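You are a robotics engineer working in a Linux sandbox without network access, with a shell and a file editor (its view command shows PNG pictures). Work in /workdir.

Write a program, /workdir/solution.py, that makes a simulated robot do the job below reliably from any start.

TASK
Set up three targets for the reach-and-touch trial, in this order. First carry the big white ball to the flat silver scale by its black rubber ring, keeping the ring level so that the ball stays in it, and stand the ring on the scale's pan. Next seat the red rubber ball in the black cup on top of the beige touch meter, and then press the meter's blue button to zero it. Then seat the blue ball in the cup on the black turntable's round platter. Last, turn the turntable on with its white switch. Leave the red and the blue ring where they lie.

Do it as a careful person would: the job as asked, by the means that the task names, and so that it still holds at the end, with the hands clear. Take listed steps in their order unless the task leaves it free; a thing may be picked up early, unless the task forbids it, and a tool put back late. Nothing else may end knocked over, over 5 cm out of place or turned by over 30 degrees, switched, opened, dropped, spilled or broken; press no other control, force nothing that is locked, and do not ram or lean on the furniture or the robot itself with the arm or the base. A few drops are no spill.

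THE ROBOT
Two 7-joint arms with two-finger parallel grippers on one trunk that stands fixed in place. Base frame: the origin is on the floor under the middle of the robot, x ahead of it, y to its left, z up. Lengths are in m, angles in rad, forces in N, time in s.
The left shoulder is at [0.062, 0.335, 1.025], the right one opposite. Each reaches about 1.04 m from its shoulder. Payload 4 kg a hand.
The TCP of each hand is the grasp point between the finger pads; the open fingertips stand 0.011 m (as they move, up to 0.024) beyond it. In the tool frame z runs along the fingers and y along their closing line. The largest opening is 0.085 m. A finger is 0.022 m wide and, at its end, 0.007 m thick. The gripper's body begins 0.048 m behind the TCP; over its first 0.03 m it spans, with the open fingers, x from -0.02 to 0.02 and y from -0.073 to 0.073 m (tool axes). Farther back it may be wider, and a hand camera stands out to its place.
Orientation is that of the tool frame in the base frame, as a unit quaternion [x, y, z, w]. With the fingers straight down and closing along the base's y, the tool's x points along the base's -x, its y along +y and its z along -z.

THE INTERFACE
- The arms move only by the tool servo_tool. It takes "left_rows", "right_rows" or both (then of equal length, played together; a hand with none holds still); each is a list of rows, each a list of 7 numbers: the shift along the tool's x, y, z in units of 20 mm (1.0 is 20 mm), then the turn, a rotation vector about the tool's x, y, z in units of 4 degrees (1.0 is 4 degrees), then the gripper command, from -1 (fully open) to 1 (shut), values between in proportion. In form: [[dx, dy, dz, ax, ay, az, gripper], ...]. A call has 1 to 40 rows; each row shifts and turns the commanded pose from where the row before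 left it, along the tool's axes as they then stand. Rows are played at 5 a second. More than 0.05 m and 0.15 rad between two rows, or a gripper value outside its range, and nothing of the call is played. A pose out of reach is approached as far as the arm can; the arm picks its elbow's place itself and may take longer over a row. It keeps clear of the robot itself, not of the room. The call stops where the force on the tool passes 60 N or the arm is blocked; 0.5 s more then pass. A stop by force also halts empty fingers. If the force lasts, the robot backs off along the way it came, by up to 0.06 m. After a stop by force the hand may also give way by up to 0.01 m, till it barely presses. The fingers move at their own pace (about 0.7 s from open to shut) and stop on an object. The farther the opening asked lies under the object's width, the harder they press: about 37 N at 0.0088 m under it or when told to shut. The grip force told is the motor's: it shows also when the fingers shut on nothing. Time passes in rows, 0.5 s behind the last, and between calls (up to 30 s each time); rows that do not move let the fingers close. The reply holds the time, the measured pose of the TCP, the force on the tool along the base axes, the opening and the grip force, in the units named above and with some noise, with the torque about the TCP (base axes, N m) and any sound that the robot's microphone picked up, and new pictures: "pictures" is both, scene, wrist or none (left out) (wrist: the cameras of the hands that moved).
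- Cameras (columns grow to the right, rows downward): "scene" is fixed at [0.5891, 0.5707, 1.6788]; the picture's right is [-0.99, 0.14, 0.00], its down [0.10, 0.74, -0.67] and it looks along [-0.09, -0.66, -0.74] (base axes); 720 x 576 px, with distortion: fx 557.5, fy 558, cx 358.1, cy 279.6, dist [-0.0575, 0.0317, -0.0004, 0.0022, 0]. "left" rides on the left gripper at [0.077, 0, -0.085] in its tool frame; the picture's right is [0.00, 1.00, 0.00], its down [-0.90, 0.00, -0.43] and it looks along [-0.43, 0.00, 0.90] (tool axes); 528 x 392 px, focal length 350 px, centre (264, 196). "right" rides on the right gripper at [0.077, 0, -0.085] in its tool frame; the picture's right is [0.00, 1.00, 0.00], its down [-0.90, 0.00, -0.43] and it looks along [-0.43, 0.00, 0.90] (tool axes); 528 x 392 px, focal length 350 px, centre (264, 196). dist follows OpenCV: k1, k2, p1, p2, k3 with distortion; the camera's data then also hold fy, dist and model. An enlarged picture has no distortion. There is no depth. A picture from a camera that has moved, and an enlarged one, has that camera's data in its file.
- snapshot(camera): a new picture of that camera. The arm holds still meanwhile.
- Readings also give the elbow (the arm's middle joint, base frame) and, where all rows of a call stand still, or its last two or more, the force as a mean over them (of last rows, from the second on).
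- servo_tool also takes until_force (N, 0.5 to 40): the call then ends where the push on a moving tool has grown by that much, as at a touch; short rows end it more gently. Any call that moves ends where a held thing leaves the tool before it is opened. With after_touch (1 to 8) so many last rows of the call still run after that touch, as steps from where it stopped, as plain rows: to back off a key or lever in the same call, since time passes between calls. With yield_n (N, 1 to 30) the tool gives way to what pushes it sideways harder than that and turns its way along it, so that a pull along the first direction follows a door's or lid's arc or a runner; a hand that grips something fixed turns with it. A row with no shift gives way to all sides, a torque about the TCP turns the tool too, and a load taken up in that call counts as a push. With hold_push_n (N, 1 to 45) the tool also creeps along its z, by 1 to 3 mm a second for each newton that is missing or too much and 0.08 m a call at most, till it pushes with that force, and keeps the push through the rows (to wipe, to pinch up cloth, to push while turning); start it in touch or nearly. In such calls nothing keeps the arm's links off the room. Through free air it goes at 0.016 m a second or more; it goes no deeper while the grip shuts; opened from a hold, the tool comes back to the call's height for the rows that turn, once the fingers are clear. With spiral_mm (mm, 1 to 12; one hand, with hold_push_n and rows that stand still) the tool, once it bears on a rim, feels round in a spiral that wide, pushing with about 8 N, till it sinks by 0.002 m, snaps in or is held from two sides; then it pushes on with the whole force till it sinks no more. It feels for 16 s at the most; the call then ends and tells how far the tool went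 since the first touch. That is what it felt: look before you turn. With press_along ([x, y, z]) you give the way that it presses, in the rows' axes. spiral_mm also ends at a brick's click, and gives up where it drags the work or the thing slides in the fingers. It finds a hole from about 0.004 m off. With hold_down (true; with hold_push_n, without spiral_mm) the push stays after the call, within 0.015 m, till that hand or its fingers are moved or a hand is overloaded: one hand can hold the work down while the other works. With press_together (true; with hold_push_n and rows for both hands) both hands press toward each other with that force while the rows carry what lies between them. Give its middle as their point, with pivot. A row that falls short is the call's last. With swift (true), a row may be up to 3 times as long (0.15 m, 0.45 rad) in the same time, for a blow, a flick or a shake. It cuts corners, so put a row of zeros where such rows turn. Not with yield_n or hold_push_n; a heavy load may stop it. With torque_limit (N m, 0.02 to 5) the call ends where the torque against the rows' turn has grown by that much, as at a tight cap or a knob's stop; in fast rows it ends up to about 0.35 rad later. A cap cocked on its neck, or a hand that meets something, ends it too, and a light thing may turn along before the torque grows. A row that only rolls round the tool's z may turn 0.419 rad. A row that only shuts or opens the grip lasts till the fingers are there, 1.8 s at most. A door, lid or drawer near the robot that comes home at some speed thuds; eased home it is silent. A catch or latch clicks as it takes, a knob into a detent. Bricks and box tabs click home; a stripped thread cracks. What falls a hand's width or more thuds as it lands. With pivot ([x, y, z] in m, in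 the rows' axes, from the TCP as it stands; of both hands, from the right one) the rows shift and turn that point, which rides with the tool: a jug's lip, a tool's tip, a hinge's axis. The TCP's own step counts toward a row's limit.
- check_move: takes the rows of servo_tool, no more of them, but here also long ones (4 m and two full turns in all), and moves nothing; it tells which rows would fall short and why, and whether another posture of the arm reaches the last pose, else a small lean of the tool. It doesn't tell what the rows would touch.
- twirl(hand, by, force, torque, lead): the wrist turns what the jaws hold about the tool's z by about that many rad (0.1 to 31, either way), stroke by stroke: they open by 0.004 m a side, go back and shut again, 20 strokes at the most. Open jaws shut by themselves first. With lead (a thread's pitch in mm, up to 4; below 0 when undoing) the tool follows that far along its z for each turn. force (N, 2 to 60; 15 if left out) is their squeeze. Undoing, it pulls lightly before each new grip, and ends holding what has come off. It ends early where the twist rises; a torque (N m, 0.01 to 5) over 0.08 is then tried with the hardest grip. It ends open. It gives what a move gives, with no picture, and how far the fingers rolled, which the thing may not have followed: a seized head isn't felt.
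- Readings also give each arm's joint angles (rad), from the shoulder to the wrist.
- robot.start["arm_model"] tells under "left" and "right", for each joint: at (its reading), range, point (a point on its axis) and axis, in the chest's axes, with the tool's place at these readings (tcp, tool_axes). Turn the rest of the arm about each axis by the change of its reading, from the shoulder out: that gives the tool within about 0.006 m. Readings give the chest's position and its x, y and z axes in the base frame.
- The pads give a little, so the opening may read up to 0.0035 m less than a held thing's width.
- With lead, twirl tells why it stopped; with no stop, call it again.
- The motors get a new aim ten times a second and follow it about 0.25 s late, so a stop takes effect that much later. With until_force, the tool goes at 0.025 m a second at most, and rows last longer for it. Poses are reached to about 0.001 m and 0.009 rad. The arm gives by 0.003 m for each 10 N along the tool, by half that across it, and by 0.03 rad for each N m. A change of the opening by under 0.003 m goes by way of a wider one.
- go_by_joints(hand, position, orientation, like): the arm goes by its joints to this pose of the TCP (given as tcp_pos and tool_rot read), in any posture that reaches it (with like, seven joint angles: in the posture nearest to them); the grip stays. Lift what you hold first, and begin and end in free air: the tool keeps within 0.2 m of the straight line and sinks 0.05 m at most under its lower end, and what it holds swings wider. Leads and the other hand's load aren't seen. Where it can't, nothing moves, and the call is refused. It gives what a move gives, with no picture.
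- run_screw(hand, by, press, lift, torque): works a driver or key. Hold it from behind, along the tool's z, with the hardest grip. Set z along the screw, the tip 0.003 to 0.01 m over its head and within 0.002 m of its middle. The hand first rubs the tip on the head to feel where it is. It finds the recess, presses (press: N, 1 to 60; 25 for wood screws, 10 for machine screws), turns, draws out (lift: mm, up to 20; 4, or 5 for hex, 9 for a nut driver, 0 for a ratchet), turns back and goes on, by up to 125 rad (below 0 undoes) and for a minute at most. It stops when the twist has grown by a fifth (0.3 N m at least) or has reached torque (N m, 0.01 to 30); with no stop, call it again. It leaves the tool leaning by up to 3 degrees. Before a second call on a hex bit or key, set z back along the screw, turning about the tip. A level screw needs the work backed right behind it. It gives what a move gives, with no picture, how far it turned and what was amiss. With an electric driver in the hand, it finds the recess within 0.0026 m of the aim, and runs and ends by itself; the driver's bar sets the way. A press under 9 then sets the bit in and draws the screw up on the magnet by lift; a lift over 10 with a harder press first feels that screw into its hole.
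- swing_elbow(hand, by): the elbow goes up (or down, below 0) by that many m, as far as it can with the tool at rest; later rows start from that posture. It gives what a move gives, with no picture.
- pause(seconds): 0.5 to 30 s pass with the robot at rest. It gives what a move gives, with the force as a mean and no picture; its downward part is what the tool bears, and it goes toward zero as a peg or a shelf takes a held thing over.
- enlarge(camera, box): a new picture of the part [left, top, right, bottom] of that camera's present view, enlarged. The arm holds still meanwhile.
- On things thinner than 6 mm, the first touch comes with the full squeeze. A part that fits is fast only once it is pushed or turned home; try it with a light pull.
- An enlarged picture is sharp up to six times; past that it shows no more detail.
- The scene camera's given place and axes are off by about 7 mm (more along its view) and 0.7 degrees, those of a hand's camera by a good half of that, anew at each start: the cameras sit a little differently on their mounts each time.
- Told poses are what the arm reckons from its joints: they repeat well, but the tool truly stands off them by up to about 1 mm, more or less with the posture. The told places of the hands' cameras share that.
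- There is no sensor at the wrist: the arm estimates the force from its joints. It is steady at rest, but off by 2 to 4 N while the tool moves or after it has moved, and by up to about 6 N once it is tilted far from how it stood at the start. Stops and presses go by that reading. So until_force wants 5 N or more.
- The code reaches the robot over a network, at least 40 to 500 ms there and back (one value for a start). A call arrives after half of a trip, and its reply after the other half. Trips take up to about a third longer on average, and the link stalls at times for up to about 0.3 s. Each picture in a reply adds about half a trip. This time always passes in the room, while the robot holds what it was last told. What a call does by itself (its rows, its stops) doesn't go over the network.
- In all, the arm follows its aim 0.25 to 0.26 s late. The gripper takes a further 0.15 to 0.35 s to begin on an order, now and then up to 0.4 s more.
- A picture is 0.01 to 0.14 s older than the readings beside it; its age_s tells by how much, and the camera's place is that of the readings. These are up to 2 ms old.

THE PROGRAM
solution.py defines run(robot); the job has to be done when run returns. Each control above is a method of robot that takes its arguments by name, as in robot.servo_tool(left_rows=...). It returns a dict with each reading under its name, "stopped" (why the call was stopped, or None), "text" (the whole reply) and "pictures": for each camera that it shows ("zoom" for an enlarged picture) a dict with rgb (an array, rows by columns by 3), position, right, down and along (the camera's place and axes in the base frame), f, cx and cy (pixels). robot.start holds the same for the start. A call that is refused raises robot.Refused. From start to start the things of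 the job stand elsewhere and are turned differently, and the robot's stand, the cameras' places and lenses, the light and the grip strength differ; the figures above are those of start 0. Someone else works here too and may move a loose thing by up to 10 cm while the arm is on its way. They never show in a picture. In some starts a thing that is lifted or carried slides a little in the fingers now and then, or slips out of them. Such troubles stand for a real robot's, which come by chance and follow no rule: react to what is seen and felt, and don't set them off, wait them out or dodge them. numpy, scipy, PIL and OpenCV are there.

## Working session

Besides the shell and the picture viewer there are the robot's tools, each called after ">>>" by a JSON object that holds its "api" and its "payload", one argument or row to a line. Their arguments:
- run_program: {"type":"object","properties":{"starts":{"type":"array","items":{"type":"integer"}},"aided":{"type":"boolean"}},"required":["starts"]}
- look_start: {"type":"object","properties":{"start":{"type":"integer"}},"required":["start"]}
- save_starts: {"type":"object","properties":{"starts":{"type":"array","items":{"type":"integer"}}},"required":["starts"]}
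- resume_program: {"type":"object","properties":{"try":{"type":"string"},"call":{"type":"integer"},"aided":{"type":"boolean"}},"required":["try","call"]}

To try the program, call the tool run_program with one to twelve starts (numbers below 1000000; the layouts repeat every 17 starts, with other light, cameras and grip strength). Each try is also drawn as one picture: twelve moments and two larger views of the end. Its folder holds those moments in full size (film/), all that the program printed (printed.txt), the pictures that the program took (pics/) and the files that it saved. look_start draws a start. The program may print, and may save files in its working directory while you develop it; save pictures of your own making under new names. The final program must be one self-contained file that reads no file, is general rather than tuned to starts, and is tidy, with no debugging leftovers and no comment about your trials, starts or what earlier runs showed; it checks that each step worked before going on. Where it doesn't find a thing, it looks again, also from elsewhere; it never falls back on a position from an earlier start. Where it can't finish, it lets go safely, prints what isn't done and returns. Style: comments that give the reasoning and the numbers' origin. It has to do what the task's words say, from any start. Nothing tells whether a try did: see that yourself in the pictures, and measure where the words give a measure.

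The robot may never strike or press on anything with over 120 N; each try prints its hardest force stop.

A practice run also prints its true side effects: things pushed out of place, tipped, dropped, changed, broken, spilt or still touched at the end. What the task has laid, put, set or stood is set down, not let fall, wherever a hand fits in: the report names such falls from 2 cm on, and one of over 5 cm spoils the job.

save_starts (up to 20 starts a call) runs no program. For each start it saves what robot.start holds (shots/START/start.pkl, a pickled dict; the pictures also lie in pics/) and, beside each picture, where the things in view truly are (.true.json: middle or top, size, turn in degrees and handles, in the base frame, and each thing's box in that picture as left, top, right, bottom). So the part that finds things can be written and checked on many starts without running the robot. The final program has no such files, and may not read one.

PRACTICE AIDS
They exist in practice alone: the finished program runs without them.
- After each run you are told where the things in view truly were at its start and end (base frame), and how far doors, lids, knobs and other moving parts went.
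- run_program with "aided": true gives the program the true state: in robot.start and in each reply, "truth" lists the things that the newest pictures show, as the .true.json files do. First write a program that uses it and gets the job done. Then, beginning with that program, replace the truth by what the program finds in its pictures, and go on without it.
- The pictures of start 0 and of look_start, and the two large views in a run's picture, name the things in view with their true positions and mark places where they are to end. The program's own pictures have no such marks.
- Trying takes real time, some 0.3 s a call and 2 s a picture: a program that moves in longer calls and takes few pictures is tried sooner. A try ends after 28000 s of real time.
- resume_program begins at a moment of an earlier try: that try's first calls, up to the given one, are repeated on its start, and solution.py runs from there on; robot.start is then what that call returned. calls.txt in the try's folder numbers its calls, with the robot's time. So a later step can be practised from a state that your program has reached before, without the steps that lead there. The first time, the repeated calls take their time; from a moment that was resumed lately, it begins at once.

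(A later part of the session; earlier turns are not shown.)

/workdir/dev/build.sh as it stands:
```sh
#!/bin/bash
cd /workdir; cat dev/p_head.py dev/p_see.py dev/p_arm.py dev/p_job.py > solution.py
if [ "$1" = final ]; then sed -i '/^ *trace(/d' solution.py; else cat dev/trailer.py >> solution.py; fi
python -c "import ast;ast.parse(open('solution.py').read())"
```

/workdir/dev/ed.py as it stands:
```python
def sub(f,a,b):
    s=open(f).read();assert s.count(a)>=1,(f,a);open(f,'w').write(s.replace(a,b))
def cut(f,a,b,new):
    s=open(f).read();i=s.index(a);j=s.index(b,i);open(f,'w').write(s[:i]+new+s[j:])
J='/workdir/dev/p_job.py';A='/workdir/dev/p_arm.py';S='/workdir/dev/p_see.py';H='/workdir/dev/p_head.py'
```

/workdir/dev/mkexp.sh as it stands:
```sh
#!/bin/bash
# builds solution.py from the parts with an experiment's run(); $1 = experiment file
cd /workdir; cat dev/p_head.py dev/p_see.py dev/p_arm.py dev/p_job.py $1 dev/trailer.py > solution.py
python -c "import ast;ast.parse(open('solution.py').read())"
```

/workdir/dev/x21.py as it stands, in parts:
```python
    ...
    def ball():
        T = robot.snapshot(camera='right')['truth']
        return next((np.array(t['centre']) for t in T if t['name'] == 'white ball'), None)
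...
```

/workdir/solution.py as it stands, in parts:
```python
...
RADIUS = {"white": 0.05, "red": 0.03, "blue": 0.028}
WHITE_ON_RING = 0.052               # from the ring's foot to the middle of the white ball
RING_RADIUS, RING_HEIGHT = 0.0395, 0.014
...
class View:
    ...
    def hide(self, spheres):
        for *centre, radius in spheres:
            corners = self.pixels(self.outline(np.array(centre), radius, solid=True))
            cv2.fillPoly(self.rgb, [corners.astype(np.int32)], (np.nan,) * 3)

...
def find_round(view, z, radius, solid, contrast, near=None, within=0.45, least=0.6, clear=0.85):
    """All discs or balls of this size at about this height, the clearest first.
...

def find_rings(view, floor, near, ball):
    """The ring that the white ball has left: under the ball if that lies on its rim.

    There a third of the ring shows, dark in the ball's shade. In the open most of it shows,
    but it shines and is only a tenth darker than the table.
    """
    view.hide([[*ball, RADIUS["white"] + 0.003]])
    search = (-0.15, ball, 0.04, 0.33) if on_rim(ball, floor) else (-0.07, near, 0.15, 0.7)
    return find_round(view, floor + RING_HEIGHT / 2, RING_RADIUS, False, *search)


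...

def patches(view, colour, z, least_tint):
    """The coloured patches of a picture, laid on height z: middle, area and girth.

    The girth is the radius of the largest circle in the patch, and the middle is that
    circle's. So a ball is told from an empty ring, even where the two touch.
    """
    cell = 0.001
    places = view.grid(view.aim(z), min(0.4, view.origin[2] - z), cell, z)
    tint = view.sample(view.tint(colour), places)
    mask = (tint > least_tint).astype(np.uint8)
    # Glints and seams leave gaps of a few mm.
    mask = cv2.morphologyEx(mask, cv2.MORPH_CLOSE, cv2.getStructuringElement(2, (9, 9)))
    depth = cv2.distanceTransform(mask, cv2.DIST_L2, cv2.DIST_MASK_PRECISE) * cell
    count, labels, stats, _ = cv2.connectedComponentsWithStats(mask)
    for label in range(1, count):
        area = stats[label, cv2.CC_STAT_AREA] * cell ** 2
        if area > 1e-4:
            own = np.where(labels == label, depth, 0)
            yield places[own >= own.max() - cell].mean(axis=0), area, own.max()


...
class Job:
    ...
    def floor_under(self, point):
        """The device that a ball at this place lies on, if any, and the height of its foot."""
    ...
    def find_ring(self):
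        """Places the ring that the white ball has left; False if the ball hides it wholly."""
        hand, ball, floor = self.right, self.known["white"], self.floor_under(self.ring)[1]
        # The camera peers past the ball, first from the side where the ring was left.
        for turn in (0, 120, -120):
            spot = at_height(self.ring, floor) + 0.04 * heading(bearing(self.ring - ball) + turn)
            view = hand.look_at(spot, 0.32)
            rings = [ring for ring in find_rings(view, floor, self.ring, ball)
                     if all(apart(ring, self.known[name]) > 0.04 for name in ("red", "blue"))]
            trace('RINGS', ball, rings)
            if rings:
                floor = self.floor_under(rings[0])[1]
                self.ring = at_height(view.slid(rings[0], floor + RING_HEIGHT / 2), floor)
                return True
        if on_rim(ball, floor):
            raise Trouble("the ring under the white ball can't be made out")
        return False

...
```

```bash
cd /workdir; cat > /tmp/e.py <<'EOF'
exec(open('/workdir/dev/ed.py').read())
cut(S, 'def find_rings(', 'def patches(', '''def find_rings(view, floor, near, ball, on_rim):
    """The ring that the white ball has left: under the ball if that lies on its rim.

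    There a third of the ring shows, dark in the ball's shade. In the open most of it shows,
    but it shines and is only a tenth darker than the table.
    """
    view.hide([[*ball, RADIUS["white"] + 0.003]])
    search = (-0.15, ball, 0.04, 0.33) if on_rim else (-0.07, near, 0.15, 0.7)
    return find_round(view, floor + RING_HEIGHT / 2, RING_RADIUS, False, *search)


''')
sub(J, '''        # The camera peers past the ball, first''', '''        # On the ring's rim, the ball lies 12 mm higher than in its hollow.
        on_rim = ball[2] - self.floor_under(ball)[1] > WHITE_ON_RING + 0.006
        # The camera peers past the ball, first''')
sub(J, 'find_rings(view, floor, self.ring, ball)', 'find_rings(view, floor, self.ring, ball, on_rim)')
sub(J, '        if on_rim(ball, floor):\n', '        if on_rim:\n')
EOF
python /tmp/e.py; sed -i '$d' dev/x24.py; echo 'LO, HI = -0.2, 0.4' >> dev/x24.py; dev/mkexp.sh dev/x24.py; grep -n on_rim solution.py
```

```text
253:def find_rings(view, floor, near, ball, on_rim):
260:    search = (-0.15, ball, 0.04, 0.33) if on_rim else (-0.07, near, 0.15, 0.7)
1132:        on_rim = ball[2] - self.floor_under(ball)[1] > WHITE_ON_RING + 0.006
1140:            rings = [ring for ring in find_rings(view, floor, self.ring, ball, on_rim)
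1147:        if on_rim:
```

>>> {"api": "run_program", "payload": {
  "starts": [175,177,178,179,180,181,182,183],
  "aided": true
}}

```text
start 175: the program ran to its end; ended at 284 s after 139 calls; force stops 0; side effects: none; picture: runs/064_start175/film.png
truly, at the start (base frame, m): rubber ball ring middle [0.66, -0.27, 0.857], turned -90.0 degrees; bench scale pan top [0.438, 0.086, 0.868], turned -90.0 degrees; red ball middle [0.47, -0.23, 0.88], turned -90.0 degrees; touch meter seat top [0.71, -0.02, 0.917], turned -90.0 degrees; zero button middle [0.579, -0.065, 0.909], slid to -0.0 (shut 0.0, open 0.004); blue ball middle [0.43, 0.23, 0.878], turned -90.0 degrees; turntable cup top [0.725, 0.195, 0.914], turned -90.0 degrees; turntable switch middle [0.572, 0.32, 0.905], turned to -25.0 degrees (shut -25.0, open 25.0); speed dial middle [0.578, 0.17, 0.91], turned to -50.0 degrees (shut -50.0, open 50.0); rubber ball ring middle [0.43, 0.23, 0.857], turned -90.0 degrees; bench scale middle [0.42, 0.086, 0.859], turned -90.0 degrees; bench scale tare button middle [0.334, 0.031, 0.869], slid to -0.0 (shut 0.0, open 0.002); touch meter switch middle [0.583, 0.028, 0.91], turned to 25.0 degrees (shut -25.0, open 25.0); turntable platter middle [0.725, 0.232, 0.906], turned to 0.0 degrees (shut 0.0, open 360.0); rubber ball ring middle [0.47, -0.23, 0.857], turned -90.0 degrees; touch meter cup middle [0.71, -0.02, 0.92], slid to 0.0 (shut -0.001, open 0.006)
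truly, at the end (base frame, m): rubber ball ring middle [0.441, 0.084, 0.875], turned -89.0 degrees; red ball middle [0.47, -0.23, 0.88], turned -90.0 degrees; touch meter seat top [0.71, -0.02, 0.917], turned -90.0 degrees; zero button middle [0.579, -0.065, 0.909], slid to -0.0 (shut 0.0, open 0.004); blue ball middle [0.43, 0.23, 0.878], turned -90.0 degrees; turntable cup top [0.725, 0.195, 0.914], turned -90.0 degrees; turntable switch middle [0.572, 0.32, 0.905], turned to -25.0 degrees (shut -25.0, open 25.0); white ball middle [0.441, 0.084, 0.92], turned -128.0 degrees; touch meter switch middle [0.583, 0.028, 0.91], turned to 25.0 degrees (shut -25.0, open 25.0); bench scale middle [0.42, 0.086, 0.859], turned -90.0 degrees; bench scale tare button middle [0.334, 0.031, 0.869], slid to -0.0 (shut 0.0, open 0.002); speed dial middle [0.578, 0.17, 0.91], turned to -50.0 degrees (shut -50.0, open 50.0); rubber ball ring middle [0.43, 0.23, 0.857], turned -90.0 degrees; touch meter cup middle [0.71, -0.02, 0.92], slid to 0.0 (shut -0.001, open 0.006); rubber ball ring middle [0.47, -0.23, 0.857], turned -90.0 degrees; turntable platter middle [0.725, 0.232, 0.906], turned to 0.0 degrees (shut 0.0, open 360.0)
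truly, parts that move: zero button slides from 0 (shut) to 4 (open) mm: -0 at the start, -0 to -0 on the way, -0 at the end; turntable switch turns from -25 (shut) to 25 (open) degrees: -25 at the start, -25 to -25 on the way, -25 at the end; speed dial turns from -50 (shut) to 50 (open) degrees: -50 at the start, -50 to -50 on the way, -50 at the end; bench scale tare button slides from 0 (shut) to 2 (open) mm: -0 at the start, -0 to -0 on the way, -0 at the end; touch meter switch turns from -25 (shut) to 25 (open) degrees: 25 at the start, 25 to 25 on the way, 25 at the end; turntable platter turns from 0 (shut) to 360 (open) degrees: 0 at the start, 0 to 0 on the way, 0 at the end; touch meter cup slides from -1 (shut) to 6 (open) mm: 0 at the start, 0 to 0 on the way, 0 at the end
Trying to stand the white ball's ring on the scale: practice drop

start 177: the program ran to its end; ended at 243 s after 139 calls; force stops 0; side effects: none; picture: runs/064_start177/film.png
truly, at the start (base frame, m): rubber ball ring middle [0.71, -0.32, 0.857], turned -90.0 degrees; bench scale pan top [0.488, -0.131, 0.868], turned -90.0 degrees; red ball middle [0.52, -0.28, 0.88], turned -90.0 degrees; touch meter seat top [0.76, -0.07, 0.917], turned -90.0 degrees; zero button middle [0.629, -0.115, 0.909], slid to -0.0 (shut 0.0, open 0.004); blue ball middle [0.48, 0.18, 0.878], turned -90.0 degrees; turntable cup top [0.775, 0.145, 0.914], turned -90.0 degrees; turntable switch middle [0.622, 0.27, 0.905], turned to -25.0 degrees (shut -25.0, open 25.0); rubber ball ring middle [0.48, 0.18, 0.857], turned -90.0 degrees; speed dial middle [0.628, 0.12, 0.91], turned to -50.0 degrees (shut -50.0, open 50.0)
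truly, at the end (base frame, m): rubber ball ring middle [0.49, -0.132, 0.875], turned -138.0 degrees; red ball middle [0.52, -0.28, 0.88], turned -90.0 degrees; touch meter seat top [0.76, -0.07, 0.917], turned -90.0 degrees; zero button middle [0.629, -0.115, 0.909], slid to -0.0 (shut 0.0, open 0.004); blue ball middle [0.48, 0.18, 0.878], turned -90.0 degrees; turntable cup top [0.775, 0.145, 0.914], turned -90.0 degrees; turntable switch middle [0.622, 0.27, 0.905], turned to -25.0 degrees (shut -25.0, open 25.0); white ball middle [0.49, -0.132, 0.92], turned -144.0 degrees; bench scale tare button middle [0.384, -0.186, 0.869], slid to -0.0 (shut 0.0, open 0.002); bench scale middle [0.47, -0.131, 0.859], turned -90.0 degrees; rubber ball ring middle [0.52, -0.28, 0.857], turned -90.0 degrees; touch meter switch middle [0.633, -0.022, 0.91], turned to 25.0 degrees (shut -25.0, open 25.0); speed dial middle [0.628, 0.12, 0.91], turned to -50.0 degrees (shut -50.0, open 50.0); rubber ball ring middle [0.48, 0.18, 0.857], turned -90.0 degrees; touch meter cup middle [0.76, -0.07, 0.92], slid to 0.0 (shut -0.001, open 0.006); turntable platter middle [0.775, 0.182, 0.906], turned to 0.0 degrees (shut 0.0, open 360.0)
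truly, parts that move: zero button slides from 0 (shut) to 4 (open) mm: -0 at the start, -0 to -0 on the way, -0 at the end; turntable switch turns from -25 (shut) to 25 (open) degrees: -25 at the start, -25 to -25 on the way, -25 at the end; speed dial turns from -50 (shut) to 50 (open) degrees: -50 at the start, -50 to -50 on the way, -50 at the end; turntable platter turns from 0 (shut) to 360 (open) degrees: 0 at the start, 0 to 0 on the way, 0 at the end; touch meter switch turns from -25 (shut) to 25 (open) degrees: 25 at the start, 25 to 25 on the way, 25 at the end; touch meter cup slides from -1 (shut) to 6 (open) mm: 0 at the start, 0 to 0 on the way, 0 at the end; reset button slides from 0 (shut) to 4 (open) mm: -0 at the start, -0 to -0 on the way, -0 at the end; roll timer switch turns from -25 (shut) to 25 (open) degrees: -25 at the start, -25 to -25 on the way, -25 at the end
Trying to stand the white ball's ring on the scale: practice drop

start 178: the program ran to its end; ended at 212 s after 98 calls; force stops 0; side effects: none; picture: runs/064_start178/film.png
truly, at the start (base frame, m): rubber ball ring middle [0.71, -0.32, 0.857], turned -90.0 degrees; bench scale pan top [0.488, 0.008, 0.868], turned -90.0 degrees; red ball middle [0.52, -0.28, 0.88], turned -90.0 degrees; touch meter seat top [0.76, -0.07, 0.917], turned -90.0 degrees; zero button middle [0.629, -0.115, 0.909], slid to -0.0 (shut 0.0, open 0.004); blue ball middle [0.48, 0.18, 0.878], turned -90.0 degrees; turntable cup top [0.775, 0.145, 0.914], turned -90.0 degrees; turntable switch middle [0.622, 0.27, 0.905], turned to -25.0 degrees (shut -25.0, open 25.0); rubber ball ring middle [0.48, 0.18, 0.857], turned -90.0 degrees; bench scale tare button middle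 [0.384, -0.047, 0.869], slid to -0.0 (shut 0.0, open 0.002); bench scale middle [0.47, 0.008, 0.859], turned -90.0 degrees; speed dial middle [0.628, 0.12, 0.91], turned to -50.0 degrees (shut -50.0, open 50.0); touch meter switch middle [0.633, -0.022, 0.91], turned to 25.0 degrees (shut -25.0, open 25.0)
truly, at the end (base frame, m): rubber ball ring middle [0.494, 0.017, 0.875], turned -102.0 degrees; red ball middle [0.52, -0.28, 0.88], turned -90.0 degrees; touch meter seat top [0.76, -0.07, 0.917], turned -90.0 degrees; zero button middle [0.629, -0.115, 0.909], slid to -0.0 (shut 0.0, open 0.004); blue ball middle [0.48, 0.18, 0.878], turned -90.0 degrees; turntable cup top [0.775, 0.145, 0.914], turned -90.0 degrees; turntable switch middle [0.622, 0.27, 0.905], turned to -25.0 degrees (shut -25.0, open 25.0); white ball middle [0.494, 0.017, 0.92], turned -84.0 degrees; touch meter switch middle [0.633, -0.022, 0.91], turned to 25.0 degrees (shut -25.0, open 25.0); bench scale middle [0.47, 0.008, 0.859], turned -90.0 degrees; bench scale tare button middle [0.384, -0.047, 0.869], slid to -0.0 (shut 0.0, open 0.002); speed dial middle [0.628, 0.12, 0.91], turned to -50.0 degrees (shut -50.0, open 50.0); rubber ball ring middle [0.48, 0.18, 0.857], turned -90.0 degrees; touch meter cup middle [0.76, -0.07, 0.92], slid to 0.0 (shut -0.001, open 0.006); rubber ball ring middle [0.52, -0.28, 0.857], turned -90.0 degrees; turntable platter middle [0.775, 0.182, 0.906], turned to 0.0 degrees (shut 0.0, open 360.0)
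truly, parts that move: zero button slides from 0 (shut) to 4 (open) mm: -0 at the start, -0 to -0 on the way, -0 at the end; turntable switch turns from -25 (shut) to 25 (open) degrees: -25 at the start, -25 to -25 on the way, -25 at the end; bench scale tare button slides from 0 (shut) to 2 (open) mm: -0 at the start, -0 to -0 on the way, -0 at the end; speed dial turns from -50 (shut) to 50 (open) degrees: -50 at the start, -50 to -50 on the way, -50 at the end; touch meter switch turns from -25 (shut) to 25 (open) degrees: 25 at the start, 25 to 25 on the way, 25 at the end; turntable platter turns from 0 (shut) to 360 (open) degrees: 0 at the start, 0 to 0 on the way, 0 at the end; touch meter cup slides from -1 (shut) to 6 (open) mm: 0 at the start, 0 to 0 on the way, 0 at the end; reset button slides from 0 (shut) to 4 (open) mm: -0 at the start, -0 to -0 on the way, -0 at the end
Trying to stand the white ball's ring on the scale: practice drop
Freeing the right hand: the right hand was stopped: stopped in row 3 (right hand): the held thing left the tool; the commanded pose is now the measured one

start 179: the program ran to its end; ended at 279 s after 137 calls; force stops 0; side effects: none; picture: runs/064_start179/film.png
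truly, at the start (base frame, m): rubber ball ring middle [0.66, -0.27, 0.857], turned -90.0 degrees; bench scale pan top [0.438, 0.056, 0.868], turned -90.0 degrees; red ball middle [0.47, -0.23, 0.88], turned -90.0 degrees; touch meter seat top [0.71, -0.02, 0.917], turned -90.0 degrees; zero button middle [0.579, -0.065, 0.909], slid to -0.0 (shut 0.0, open 0.004); blue ball middle [0.43, 0.23, 0.878], turned -90.0 degrees; turntable cup top [0.725, 0.195, 0.914], turned -90.0 degrees; turntable switch middle [0.572, 0.32, 0.905], turned to -25.0 degrees (shut -25.0, open 25.0); speed dial middle [0.578, 0.17, 0.91], turned to -50.0 degrees (shut -50.0, open 50.0); rubber ball ring middle [0.43, 0.23, 0.857], turned -90.0 degrees; bench scale middle [0.42, 0.056, 0.859], turned -90.0 degrees; touch meter switch middle [0.583, 0.028, 0.91], turned to 25.0 degrees (shut -25.0, open 25.0); bench scale tare button middle [0.334, 0.001, 0.869], slid to -0.0 (shut 0.0, open 0.002); rubber ball ring middle [0.47, -0.23, 0.857], turned -90.0 degrees; turntable platter middle [0.725, 0.232, 0.906], turned to 0.0 degrees (shut 0.0, open 360.0); touch meter cup middle [0.71, -0.02, 0.92], slid to 0.0 (shut -0.001, open 0.006)
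truly, at the end (base frame, m): rubber ball ring middle [0.439, 0.059, 0.875], turned -91.0 degrees; red ball middle [0.47, -0.23, 0.88], turned -90.0 degrees; touch meter seat top [0.71, -0.02, 0.917], turned -90.0 degrees; zero button middle [0.579, -0.065, 0.909], slid to -0.0 (shut 0.0, open 0.004); blue ball middle [0.43, 0.23, 0.878], turned -90.0 degrees; turntable cup top [0.725, 0.195, 0.914], turned -90.0 degrees; turntable switch middle [0.572, 0.32, 0.905], turned to -25.0 degrees (shut -25.0, open 25.0); white ball middle [0.439, 0.059, 0.92], turned -100.0 degrees; touch meter switch middle [0.583, 0.028, 0.91], turned to 25.0 degrees (shut -25.0, open 25.0); bench scale middle [0.42, 0.056, 0.859], turned -90.0 degrees; bench scale tare button middle [0.334, 0.001, 0.869], slid to -0.0 (shut 0.0, open 0.002); speed dial middle [0.578, 0.17, 0.91], turned to -50.0 degrees (shut -50.0, open 50.0); rubber ball ring middle [0.43, 0.23, 0.857], turned -90.0 degrees; touch meter cup middle [0.71, -0.02, 0.92], slid to 0.0 (shut -0.001, open 0.006); rubber ball ring middle [0.47, -0.23, 0.857], turned -90.0 degrees; turntable platter middle [0.725, 0.232, 0.906], turned to 0.0 degrees (shut 0.0, open 360.0)
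truly, parts that move: zero button slides from 0 (shut) to 4 (open) mm: -0 at the start, -0 to -0 on the way, -0 at the end; turntable switch turns from -25 (shut) to 25 (open) degrees: -25 at the start, -25 to -25 on the way, -25 at the end; speed dial turns from -50 (shut) to 50 (open) degrees: -50 at the start, -50 to -50 on the way, -50 at the end; touch meter switch turns from -25 (shut) to 25 (open) degrees: 25 at the start, 25 to 25 on the way, 25 at the end; bench scale tare button slides from 0 (shut) to 2 (open) mm: -0 at the start, -0 to -0 on the way, -0 at the end; turntable platter turns from 0 (shut) to 360 (open) degrees: 0 at the start, 0 to 0 on the way, 0 at the end; touch meter cup slides from -1 (shut) to 6 (open) mm: 0 at the start, 0 to 0 on the way, 0 at the end
Trying to stand the white ball's ring on the scale: practice drop

start 180: the program ran to its end; ended at 350 s after 179 calls; force stops 0; side effects: none; picture: runs/064_start180/film.png
truly, at the start (base frame, m): rubber ball ring middle [0.76, -0.32, 0.857], turned -90.0 degrees; bench scale pan top [0.538, -0.095, 0.868], turned -90.0 degrees; red ball middle [0.57, -0.28, 0.88], turned -90.0 degrees; touch meter seat top [0.81, -0.07, 0.917], turned -90.0 degrees; zero button middle [0.679, -0.115, 0.909], slid to -0.0 (shut 0.0, open 0.004); blue ball middle [0.53, 0.18, 0.878], turned -90.0 degrees; turntable cup top [0.825, 0.145, 0.914], turned -90.0 degrees; turntable switch middle [0.672, 0.27, 0.905], turned to -25.0 degrees (shut -25.0, open 25.0); rubber ball ring middle [0.53, 0.18, 0.857], turned -90.0 degrees; bench scale middle [0.52, -0.095, 0.859], turned -90.0 degrees; bench scale tare button middle [0.434, -0.15, 0.869], slid to -0.0 (shut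 0.0, open 0.002); speed dial middle [0.678, 0.12, 0.91], turned to -50.0 degrees (shut -50.0, open 50.0); touch meter switch middle [0.683, -0.022, 0.91], turned to 25.0 degrees (shut -25.0, open 25.0)
truly, at the end (base frame, m): rubber ball ring middle [0.539, -0.093, 0.875], turned -95.0 degrees; red ball middle [0.57, -0.28, 0.88], turned -90.0 degrees; touch meter seat top [0.81, -0.07, 0.917], turned -90.0 degrees; zero button middle [0.679, -0.115, 0.909], slid to -0.0 (shut 0.0, open 0.004); blue ball middle [0.53, 0.18, 0.878], turned -90.0 degrees; turntable cup top [0.825, 0.145, 0.914], turned -90.0 degrees; turntable switch middle [0.672, 0.27, 0.905], turned to -25.0 degrees (shut -25.0, open 25.0); white ball middle [0.539, -0.093, 0.92], turned 148.0 degrees; bench scale middle [0.52, -0.095, 0.859], turned -90.0 degrees; bench scale tare button middle [0.434, -0.15, 0.869], slid to -0.0 (shut 0.0, open 0.002); rubber ball ring middle [0.57, -0.28, 0.857], turned -90.0 degrees; touch meter switch middle [0.683, -0.022, 0.91], turned to 25.0 degrees (shut -25.0, open 25.0); speed dial middle [0.678, 0.12, 0.91], turned to -50.0 degrees (shut -50.0, open 50.0); rubber ball ring middle [0.53, 0.18, 0.857], turned -90.0 degrees; touch meter cup middle [0.81, -0.07, 0.92], slid to 0.0 (shut -0.001, open 0.006); turntable platter middle [0.825, 0.182, 0.906], turned to 0.0 degrees (shut 0.0, open 360.0)
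truly, parts that move: zero button slides from 0 (shut) to 4 (open) mm: -0 at the start, -0 to -0 on the way, -0 at the end; turntable switch turns from -25 (shut) to 25 (open) degrees: -25 at the start, -25 to -25 on the way, -25 at the end; bench scale tare button slides from 0 (shut) to 2 (open) mm: -0 at the start, -0 to -0 on the way, -0 at the end; speed dial turns from -50 (shut) to 50 (open) degrees: -50 at the start, -50 to -50 on the way, -50 at the end; touch meter switch turns from -25 (shut) to 25 (open) degrees: 25 at the start, 25 to 25 on the way, 25 at the end; turntable platter turns from 0 (shut) to 360 (open) degrees: 0 at the start, 0 to 0 on the way, 0 at the end; touch meter cup slides from -1 (shut) to 6 (open) mm: 0 at the start, 0 to 0 on the way, 0 at the end; reset button slides from 0 (shut) to 4 (open) mm: -0 at the start, -0 to -0 on the way, -0 at the end
Trying to stand the white ball's ring on the scale: practice drop

start 181: the program ran to its end; ended at 295 s after 151 calls; force stops 0; side effects: none; picture: runs/064_start181/film.png
truly, at the start (base frame, m): rubber ball ring middle [0.71, -0.27, 0.857], turned -90.0 degrees; bench scale pan top [0.488, 0.065, 0.868], turned -90.0 degrees; red ball middle [0.52, -0.23, 0.88], turned -90.0 degrees; touch meter seat top [0.76, -0.02, 0.917], turned -90.0 degrees; zero button middle [0.629, -0.065, 0.909], slid to -0.0 (shut 0.0, open 0.004); blue ball middle [0.48, 0.23, 0.878], turned -90.0 degrees; turntable cup top [0.775, 0.195, 0.914], turned -90.0 degrees; turntable switch middle [0.622, 0.32, 0.905], turned to -25.0 degrees (shut -25.0, open 25.0); bench scale tare button middle [0.384, 0.01, 0.869], slid to -0.0 (shut 0.0, open 0.002); rubber ball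 ring middle [0.48, 0.23, 0.857], turned -90.0 degrees; bench scale middle [0.47, 0.065, 0.859], turned -90.0 degrees; rubber ball ring middle [0.52, -0.23, 0.857], turned -90.0 degrees; speed dial middle [0.628, 0.17, 0.91], turned to -50.0 degrees (shut -50.0, open 50.0); touch meter switch middle [0.633, 0.028, 0.91], turned to 25.0 degrees (shut -25.0, open 25.0)
truly, at the end (base frame, m): rubber ball ring middle [0.49, 0.065, 0.875], turned -95.0 degrees; red ball middle [0.52, -0.23, 0.88], turned -90.0 degrees; touch meter seat top [0.76, -0.02, 0.917], turned -90.0 degrees; zero button middle [0.629, -0.065, 0.909], slid to -0.0 (shut 0.0, open 0.004); blue ball middle [0.48, 0.23, 0.878], turned -90.0 degrees; turntable cup top [0.775, 0.195, 0.914], turned -90.0 degrees; turntable switch middle [0.622, 0.32, 0.905], turned to -25.0 degrees (shut -25.0, open 25.0); white ball middle [0.49, 0.065, 0.92], turned -98.0 degrees; bench scale middle [0.47, 0.065, 0.859], turned -90.0 degrees; touch meter switch middle [0.633, 0.028, 0.91], turned to 25.0 degrees (shut -25.0, open 25.0); bench scale tare button middle [0.384, 0.01, 0.869], slid to -0.0 (shut 0.0, open 0.002); speed dial middle [0.628, 0.17, 0.91], turned to -50.0 degrees (shut -50.0, open 50.0); rubber ball ring middle [0.48, 0.23, 0.857], turned -90.0 degrees; touch meter cup middle [0.76, -0.02, 0.92], slid to 0.0 (shut -0.001, open 0.006); rubber ball ring middle [0.52, -0.23, 0.857], turned -90.0 degrees; turntable platter middle [0.775, 0.232, 0.906], turned to 0.0 degrees (shut 0.0, open 360.0)
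truly, parts that move: zero button slides from 0 (shut) to 4 (open) mm: -0 at the start, -0 to -0 on the way, -0 at the end; turntable switch turns from -25 (shut) to 25 (open) degrees: -25 at the start, -25 to -25 on the way, -25 at the end; bench scale tare button slides from 0 (shut) to 2 (open) mm: -0 at the start, -0 to -0 on the way, -0 at the end; speed dial turns from -50 (shut) to 50 (open) degrees: -50 at the start, -50 to -50 on the way, -50 at the end; touch meter switch turns from -25 (shut) to 25 (open) degrees: 25 at the start, 25 to 25 on the way, 25 at the end; turntable platter turns from 0 (shut) to 360 (open) degrees: 0 at the start, 0 to 0 on the way, 0 at the end; touch meter cup slides from -1 (shut) to 6 (open) mm: 0 at the start, 0 to 0 on the way, 0 at the end
Trying to stand the white ball's ring on the scale: the right hand was stopped: stopped in row 8 (right hand): the held thing left the tool; the commanded pose is now the measured one

start 182: the program ran to its end; ended at 291 s after 137 calls; force stops 0; side effects: none; picture: runs/064_start182/film.png
truly, at the start (base frame, m): rubber ball ring middle [0.76, -0.27, 0.857], turned -90.0 degrees; bench scale pan top [0.538, 0.016, 0.868], turned -90.0 degrees; red ball middle [0.57, -0.23, 0.88], turned -90.0 degrees; touch meter seat top [0.81, -0.02, 0.917], turned -90.0 degrees; zero button middle [0.679, -0.065, 0.909], slid to -0.0 (shut 0.0, open 0.004); blue ball middle [0.53, 0.23, 0.878], turned -90.0 degrees; turntable cup top [0.825, 0.195, 0.914], turned -90.0 degrees; turntable switch middle [0.672, 0.32, 0.905], turned to -25.0 degrees (shut -25.0, open 25.0); bench scale tare button middle [0.434, -0.039, 0.869], slid to -0.0 (shut 0.0, open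 0.002); rubber ball ring middle [0.53, 0.23, 0.857], turned -90.0 degrees; bench scale middle [0.52, 0.016, 0.859], turned -90.0 degrees; rubber ball ring middle [0.57, -0.23, 0.857], turned -90.0 degrees; speed dial middle [0.678, 0.17, 0.91], turned to -50.0 degrees (shut -50.0, open 50.0)
truly, at the end (base frame, m): rubber ball ring middle [0.543, 0.022, 0.875], turned -106.0 degrees; red ball middle [0.57, -0.23, 0.88], turned -90.0 degrees; touch meter seat top [0.81, -0.02, 0.917], turned -90.0 degrees; zero button middle [0.679, -0.065, 0.909], slid to -0.0 (shut 0.0, open 0.004); blue ball middle [0.53, 0.23, 0.878], turned -90.0 degrees; turntable cup top [0.825, 0.195, 0.914], turned -90.0 degrees; turntable switch middle [0.672, 0.32, 0.905], turned to -25.0 degrees (shut -25.0, open 25.0); white ball middle [0.543, 0.022, 0.92], turned -111.0 degrees; bench scale middle [0.52, 0.016, 0.859], turned -90.0 degrees; bench scale tare button middle [0.434, -0.039, 0.869], slid to -0.0 (shut 0.0, open 0.002); touch meter switch middle [0.683, 0.028, 0.91], turned to 25.0 degrees (shut -25.0, open 25.0); speed dial middle [0.678, 0.17, 0.91], turned to -50.0 degrees (shut -50.0, open 50.0); rubber ball ring middle [0.53, 0.23, 0.857], turned -90.0 degrees; rubber ball ring middle [0.57, -0.23, 0.857], turned -90.0 degrees; touch meter cup middle [0.81, -0.02, 0.92], slid to 0.0 (shut -0.001, open 0.006); turntable platter middle [0.825, 0.232, 0.906], turned to 0.0 degrees (shut 0.0, open 360.0)
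truly, parts that move: zero button slides from 0 (shut) to 4 (open) mm: -0 at the start, -0 to -0 on the way, -0 at the end; turntable switch turns from -25 (shut) to 25 (open) degrees: -25 at the start, -25 to -25 on the way, -25 at the end; bench scale tare button slides from 0 (shut) to 2 (open) mm: -0 at the start, -0 to -0 on the way, -0 at the end; speed dial turns from -50 (shut) to 50 (open) degrees: -50 at the start, -50 to -50 on the way, -50 at the end; touch meter switch turns from -25 (shut) to 25 (open) degrees: 25 at the start, 25 to 25 on the way, 25 at the end; turntable platter turns from 0 (shut) to 360 (open) degrees: 0 at the start, 0 to 0 on the way, 0 at the end; touch meter cup slides from -1 (shut) to 6 (open) mm: 0 at the start, 0 to 0 on the way, 0 at the end; reset button slides from 0 (shut) to 4 (open) mm: -0 at the start, -0 to -0 on the way, -0 at the end
Trying to stand the white ball's ring on the scale: practice drop

start 183: the program ran to its end; ended at 454 s after 219 calls; force stops 0; side effects: none; picture: runs/064_start183/film.png
truly, at the start (base frame, m): rubber ball ring middle [0.71, -0.27, 0.857], turned -90.0 degrees; bench scale pan top [0.419, -0.02, 0.868], turned -90.0 degrees; red ball middle [0.52, -0.23, 0.88], turned -90.0 degrees; touch meter seat top [0.76, -0.02, 0.917], turned -90.0 degrees; zero button middle [0.629, -0.065, 0.909], slid to -0.0 (shut 0.0, open 0.004); blue ball middle [0.48, 0.23, 0.878], turned -90.0 degrees; turntable cup top [0.775, 0.195, 0.914], turned -90.0 degrees; turntable switch middle [0.622, 0.32, 0.905], turned to -25.0 degrees (shut -25.0, open 25.0); rubber ball ring middle [0.48, 0.23, 0.857], turned -90.0 degrees; rubber ball ring middle [0.52, -0.23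, 0.857], turned -90.0 degrees; bench scale tare button middle [0.315, -0.075, 0.869], slid to -0.0 (shut 0.0, open 0.002); bench scale middle [0.401, -0.02, 0.859], turned -90.0 degrees; speed dial middle [0.628, 0.17, 0.91], turned to -50.0 degrees (shut -50.0, open 50.0); touch meter switch middle [0.633, 0.028, 0.91], turned to 25.0 degrees (shut -25.0, open 25.0); white ball middle [0.71, -0.27, 0.902], turned -90.0 degrees; touch probe middle [0.391, 0.489, 0.86], turned -90.0 degrees
truly, at the end (base frame, m): rubber ball ring middle [0.421, -0.023, 0.875], turned -90.0 degrees; red ball middle [0.52, -0.23, 0.88], turned -90.0 degrees; touch meter seat top [0.76, -0.02, 0.917], turned -90.0 degrees; zero button middle [0.629, -0.065, 0.909], slid to -0.0 (shut 0.0, open 0.004); blue ball middle [0.48, 0.23, 0.878], turned -90.0 degrees; turntable cup top [0.775, 0.195, 0.914], turned -90.0 degrees; turntable switch middle [0.622, 0.32, 0.905], turned to -25.0 degrees (shut -25.0, open 25.0); white ball middle [0.421, -0.023, 0.92], turned -81.0 degrees; bench scale middle [0.401, -0.02, 0.859], turned -90.0 degrees; bench scale tare button middle [0.315, -0.075, 0.869], slid to -0.0 (shut 0.0, open 0.002); rubber ball ring middle [0.52, -0.23, 0.857], turned -90.0 degrees; touch meter switch middle [0.633, 0.028, 0.91], turned to 25.0 degrees (shut -25.0, open 25.0); rubber ball ring middle [0.48, 0.23, 0.857], turned -90.0 degrees; speed dial middle [0.628, 0.17, 0.91], turned to -50.0 degrees (shut -50.0, open 50.0); touch meter cup middle [0.76, -0.02, 0.92], slid to 0.0 (shut -0.001, open 0.006)
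truly, parts that move: zero button slides from 0 (shut) to 4 (open) mm: -0 at the start, -0 to -0 on the way, -0 at the end; turntable switch turns from -25 (shut) to 25 (open) degrees: -25 at the start, -25 to -25 on the way, -25 at the end; bench scale tare button slides from 0 (shut) to 2 (open) mm: -0 at the start, -0 to -0 on the way, -0 at the end; speed dial turns from -50 (shut) to 50 (open) degrees: -50 at the start, -50 to -50 on the way, -50 at the end; touch meter switch turns from -25 (shut) to 25 (open) degrees: 25 at the start, 25 to 25 on the way, 25 at the end; turntable platter turns from 0 (shut) to 360 (open) degrees: 0 at the start, 0 to 0 on the way, 0 at the end; touch meter cup slides from -1 (shut) to 6 (open) mm: 0 at the start, 0 to 0 on the way, 0 at the end
Trying to stand the white ball's ring on the scale: the right hand was stopped: stopped in row 8 (right hand): the held thing left the tool; the commanded pose is now the measured one
Trying to stand the white ball's ring on the scale: the right hand was stopped: stopped in row 7 (right hand): the held thing left the tool; the commanded pose is now the measured one
```

```bash
cd /workdir; mkdir -p dev/old/064; cp dev/p_*.py dev/old/064/; dev/build.sh final; wc -l solution.py; awk 'length>100 {print FILENAME": "FNR}' solution.py; grep -n -i -E "trace|truth|start [0-9]|practice|open\(|debug|runs?\b" solution.py; python -m pyflakes solution.py 2>&1 | head; python - <<'EOF'
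import ast,re,collections
src=open('/workdir/solution.py').read()
t=ast.parse(src)
names=[]
for n in ast.walk(t):
    if isinstance(n,(ast.FunctionDef,ast.ClassDef)): names.append(n.name)
for n in t.body:
    if isinstance(n,ast.Assign):
        for x in ast.walk(n.targets[0]):
            if isinstance(x,ast.Name): names.append(x.id)
    if isinstance(n,(ast.Import,ast.ImportFrom)): names+= [a.asname or a.name for a in n.names]
print('unused',[n for n in names if len(re.findall(r'\b'+n+r'\b',src))<2])
EOF
sed -n '/---- white ball/,/---- small balls/p' solution.py
```

```text
1372 solution.py
28:PAN_FROM_SCALE = np.array([0.018, 0])   # in a device's own axes, x runs from front to back
1177:            # It runs far off from any slope, except in the ring, where it runs to the middle.
1352:def run(robot):
python3.13: No module named pyflakes
unused ['run']
    # ------------------------------------------------------------------------ white ball

    def face_scale(self):
        """Posts the left camera by the scale, at another place each time."""
        self.left.travel(camera_pose(self.known["scale"].pan, 0.45, next(self.watch_yaws), 63))

    def watch_scale(self):
        """The pan as the left camera sees it now, with the white ball and its hand left out."""
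        hand, view = self.right, self.left.look()
        ball = hand.load_at(hand.pose) if hand.load else [*self.known["white"], RADIUS["white"]]
        view.hide([*hand_spheres(hand.pose), ball])
        scale = find_scale(view, self.known["meter"], self.known.pop("scale"))
        if scale is None:
            raise Trouble("the scale isn't where it was")
        self.known["scale"] = scale
        return scale.pan

    def place_on_pan(self):
        """The ring's place on the pan, and the hand's yaw there.

        The hand stays on the right, out of the left camera's sight line. The pan is 6 cm
        wider than the ring, which may stand a little aside if that gives the hand room.
        """
        places = [(abs(yaw - 55) / 3600 + 25 * abs(aside),
                   self.known["scale"].pan + aside * heading(yaw + 90), yaw)
                  for yaw in range(40, 116, 5) for aside in (-0.016, -0.008, 0, 0.008, 0.016)]
        options = [(drawback, ring_pose(foot, yaw), foot, yaw) for drawback, foot, yaw in places]
        return self.right.roomiest(options, self.blocks("white", "scale"))[2:]

    def grip_ring(self, sightings):
        """Grips the ring under the white ball, and gives how far short of its middle."""
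        hand = self.right
        device, floor = self.floor_under(self.known["white"])

        def look_again():
            return at_height(self.look_again(hand, "white", sightings), floor)

        # A ball that falls out rolls the way the fingers point. To the left, things stop it
        # within reach; ahead, it would roll away.
        foot = at_height(self.known["white"], floor)
        yaw = hand.roomiest([(abs(yaw - 90) / 360, ring_pose(foot, yaw), yaw) for yaw in RING_YAWS],
                            self.blocks("white", device))[2]
        hand.travel(shifted(ring_pose(foot, yaw, 0.066), 0.14 * UP))
        hand.move(shifted(ring_pose(look_again(), yaw, 0.066), 0.07 * UP), 0.025)
        # The grip's height must be right to a millimetre, so feel for the table beside the
        # ring. Open fingers are shorter than gripping ones and touch it 2 mm lower.
        beside = ring_pose(look_again(), yaw, 0.051)
        hand.move(shifted(beside, 0.004 * UP), until_force=15)
        touched = hand.feel(-0.011 * UP)
        level = touched * np.clip(hand.pose.position[2] - beside.position[2] + 0.002, -0.002, 0.002)
        hand.move(shifted(beside, (level + 0.002) * UP))
        foot = look_again() + level * UP
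        if self.ring_home is None:
            self.ring_home = foot

        short = RING_SHORT
        for _ in range(4):
            hand.move(ring_pose(foot, yaw, short), 0.008, within=0.0007)
            held = hand.take("white", self.known["white"], RING_TRY, RING_HELD)
            if held:
                hand.grip(RING_SQUEEZE)
                return short
            short += 0.004 if hand.reading("width") > RING_HELD[1] else -0.003
            hand.grip(OPEN)
        raise Trouble("the fingers get no hold on the ring")

    def carry_ring(self, sightings):
        """The right camera sees little but the ball, so the left one watches the scale."""
        hand = self.right
        pan = self.watch_scale()
        place = self.place_on_pan()
        short = self.grip_ring(sightings)
        for _ in range(4):
            put = ring_pose(*place, short)
            # Should the ring slip out, the ball lands in the hand's way. So the hand goes
            # slowly, and stops at a push well over the 6 N that the reading may be off.
            self.carry(hand, shifted(put, 0.02 * UP), until_force=15)
            if apart(self.watch_scale(), pan) < 0.01:
                hand.move(shifted(put, 0.02 * UP), 0.012)
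                if apart(self.watch_scale(), pan) < 0.01:
                    break
            pan, place = self.known["scale"].pan, self.place_on_pan()
        else:
            raise Trouble("the scale doesn't stay in its place")
        self.set_down(hand, put, 0.005)
        self.ring, self.ring_set_down = place[0], True
        self.known["white"] = self.ring + WHITE_ON_RING * UP

    def find_ring(self):
        """Places the ring that the white ball has left; False if the ball hides it wholly."""
        hand, ball, floor = self.right, self.known["white"], self.floor_under(self.ring)[1]
        # On the ring's rim, the ball lies 12 mm higher than in its hollow.
        on_rim = ball[2] - self.floor_under(ball)[1] > WHITE_ON_RING + 0.006
        # The camera peers past the ball, first from the side where the ring was left.
        for turn in (0, 120, -120):
            spot = at_height(self.ring, floor) + 0.04 * heading(bearing(self.ring - ball) + turn)
            view = hand.look_at(spot, 0.32)
            # The other rings and the cups look much like it.
            others = [self.known["red"], self.known["blue"],
                      *(view.slid(self.known[name].cup, floor) for name in ("meter", "turntable"))]
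            rings = [ring for ring in find_rings(view, floor, self.ring, ball, on_rim)
                     if all(apart(ring, other) > 0.04 for other in others)]
            if rings:
                floor = self.floor_under(rings[0])[1]
                self.ring = at_height(view.slid(rings[0], floor + RING_HEIGHT / 2), floor)
                return True
        if on_rim:
            raise Trouble("the ring under the white ball can't be made out")
        return False

    def drag_ring(self):
        """Draws the empty ring 6 cm toward where it first stood, by its hollow."""
        hand = self.right
        options = [(abs(turn) / 3600,
                    poke_pose(self.ring + 0.002 * UP, hand.yaw_to(self.ring) + turn, 72))
                   for turn in range(-90, 91, 15)]
        pose = hand.roomiest(options, self.blocks("scale"))[1]
        hand.travel(hand.overhead(pose))
        hand.grip(0)
        hand.move(shifted(pose, 0.035 * UP), until_force=15)
        # If the ring lies askew on an edge, the fingers end on its rim, which draws it too.
        hand.feel(-0.035 * UP)
        way = 0.06 * heading(bearing(self.ring_home - self.ring))
        hand.move(shifted(hand.pose, way), 0.005, until_force=10)
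        hand.move(shifted(hand.pose, 0.03 * UP))
        self.ring = self.ring + way

    def rolling_height(self, places):
        """The height of the white ball's middle, which tips over the edges of ring and scale."""
        radius, scale = RADIUS["white"], self.known["scale"]
        along = np.abs((places - scale.middle) @ np.c_[heading(scale.yaw), heading(scale.yaw + 90)])
        to_scale = np.linalg.norm(np.maximum(along - SCALE_HALF, 0), axis=1)
        to_ring = apart(places.T, self.ring) - RING_RADIUS
        edges = [(TABLE, 0 * to_ring), (PAN_TOP, to_scale), (self.ring[2] + RING_HEIGHT, to_ring)]
        return np.max([top + np.sqrt(np.maximum(radius ** 2 - away ** 2, 0))
                       for top, away in edges], axis=0)

    def next_stroke(self):
        """The track of the white ball in its next stroke, as straight to its ring as may be."""
        ball, blocks = self.known["white"], self.blocks("white", "scale")
        length = np.clip(apart(ball, self.ring) - 0.015, 0.01, STROKE)
        for turn in sorted(range(-60, 61, 10), key=abs):
            ahead = heading(bearing(self.ring - ball) + turn)
            track = ball + np.arange(0, length, 0.001)[:, None] * ahead
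            heights = [self.rolling_height(track + way * ahead) for way in (0, -0.005, 0.005)]
            track[:, 2] = heights[0]
            # It runs far off from any slope, except in the ring, where it runs to the middle.
            rests = (np.ptp(heights, axis=0) < 1e-4) | (apart(track.T, self.ring) < 0.022)
            # It may already lie against something, and then must get no nearer to that.
            gaps = [clearance(np.array([[*middle, RADIUS["white"]]]), blocks) for middle in track]
            free = np.minimum.accumulate(gaps) > min(gaps[0], 0.005) - 0.0005
            ends = np.flatnonzero(rests & free & (way_along(track) < STROKE))
            if ends.max(initial=0) > 5:
                return track[ends[-1] % 3:ends[-1] + 1:3]
        raise Trouble("the white ball has no free way to its ring")

    def roll_ball(self, track):
        """Rolls the white ball with the fingertips on its top, where nothing is in their way."""
        hand, radius = self.right, RADIUS["white"]
        turns = (way_along(track) - way_along(track)[-1] / 2)[:, None] / radius
        ahead = heading(bearing(track[-1] - track[0]))
        touches = track + radius * (np.sin(turns) * ahead + np.cos(turns) * UP)
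        # At a pitch of 45 only the fingers' edge touches the ball; flatter, they reach farther.
        for pitch in (45, 35, 25):
            poses = [poke_pose(touch, hand.yaw_to(track[0]), pitch) for touch in touches]
            if all(hand.arm.ease(shifted(poses[end], 0.03 * UP)) > 0.05 for end in (0, -1)):
                break
        hand.travel(hand.overhead(poses[0]))
        hand.grip(0)
        hand.move(shifted(poses[0], 0.01 * UP), within=0.0015, until_force=15)
        hand.feel(-0.018 * UP)
        # Twice the error of the force reading keeps them in touch.
        hand.rub(poses, 8)
        hand.move(shifted(hand.pose, 0.02 * UP), 0.005)
        self.known["white"] = track[-1]

    def put_ball_back(self):
        """After a slip the white ball may lie beside its ring or on its rim: gets it back in.

        It is wider than the fingers open, so it is rolled, with a fresh look for each stroke.
        """
        hand = self.right
        self.left.park()
        # A dozen strokes take it across the table.
        for _ in range(12):
            self.look_closely(hand, "white")
            ball = self.look_again(hand, "white")
            if not self.find_ring():
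                return
            devices = [self.floor_under(thing)[0] for thing in (self.ring, ball)]
            if "meter" in devices or "turntable" in devices:
                raise Trouble("the white ball or its ring has fallen on a device")
            blocks = self.blocks("white", devices[0])
            if any(hand.room(ring_pose(self.ring, yaw), blocks) > 0.3 for yaw in RING_YAWS):
                self.roll_ball(self.next_stroke())
            else:
                self.drag_ring()
        raise Trouble("the white ball isn't back in its ring")

    def weigh_white_ball(self):
        self.survey()
        if self.ring is not None:
            self.put_ball_back()
        if not self.ring_set_down or apart(self.known["white"], self.known["scale"].pan) > ON_PAN:
            sightings = self.sight(self.right, "white")
            self.face_scale()
            try:
                self.carry_ring(sightings)
            finally:
                if self.right.load is not None:
                    self.ring, self.ring_set_down = self.right.pose.position, False
        else:
            self.face_scale()
        self.right.rise()

        pan, view = self.watch_scale(), self.left.look()
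        ball = find_white_ball(view, PAN_TOP, self.known["white"])
        if ball is None:
            raise Trouble("the white ball isn't seen where it was put")
        self.known["white"] = view.slid(ball, PAN_TOP + WHITE_ON_RING)
        if apart(self.known["white"], pan) > ON_PAN:
            raise Trouble("the white ball isn't on the pan")

    # ------------------------------------------------------------------------ small balls
```

```bash
cd /workdir; cat > /tmp/e.py <<'EOF'
exec(open('/workdir/dev/ed.py').read())
sub(J, "# If the ring lies askew on an edge, the fingers end on its rim, which draws it too.", "# A ring that lies askew on an edge stands higher, so the fingers feel their way down.")
EOF
python /tmp/e.py; dev/build.sh final; cp solution.py dev/sol_065.py; md5sum solution.py
```

```text
23e0143e6c177fc485358539021ee2ce  solution.py
```

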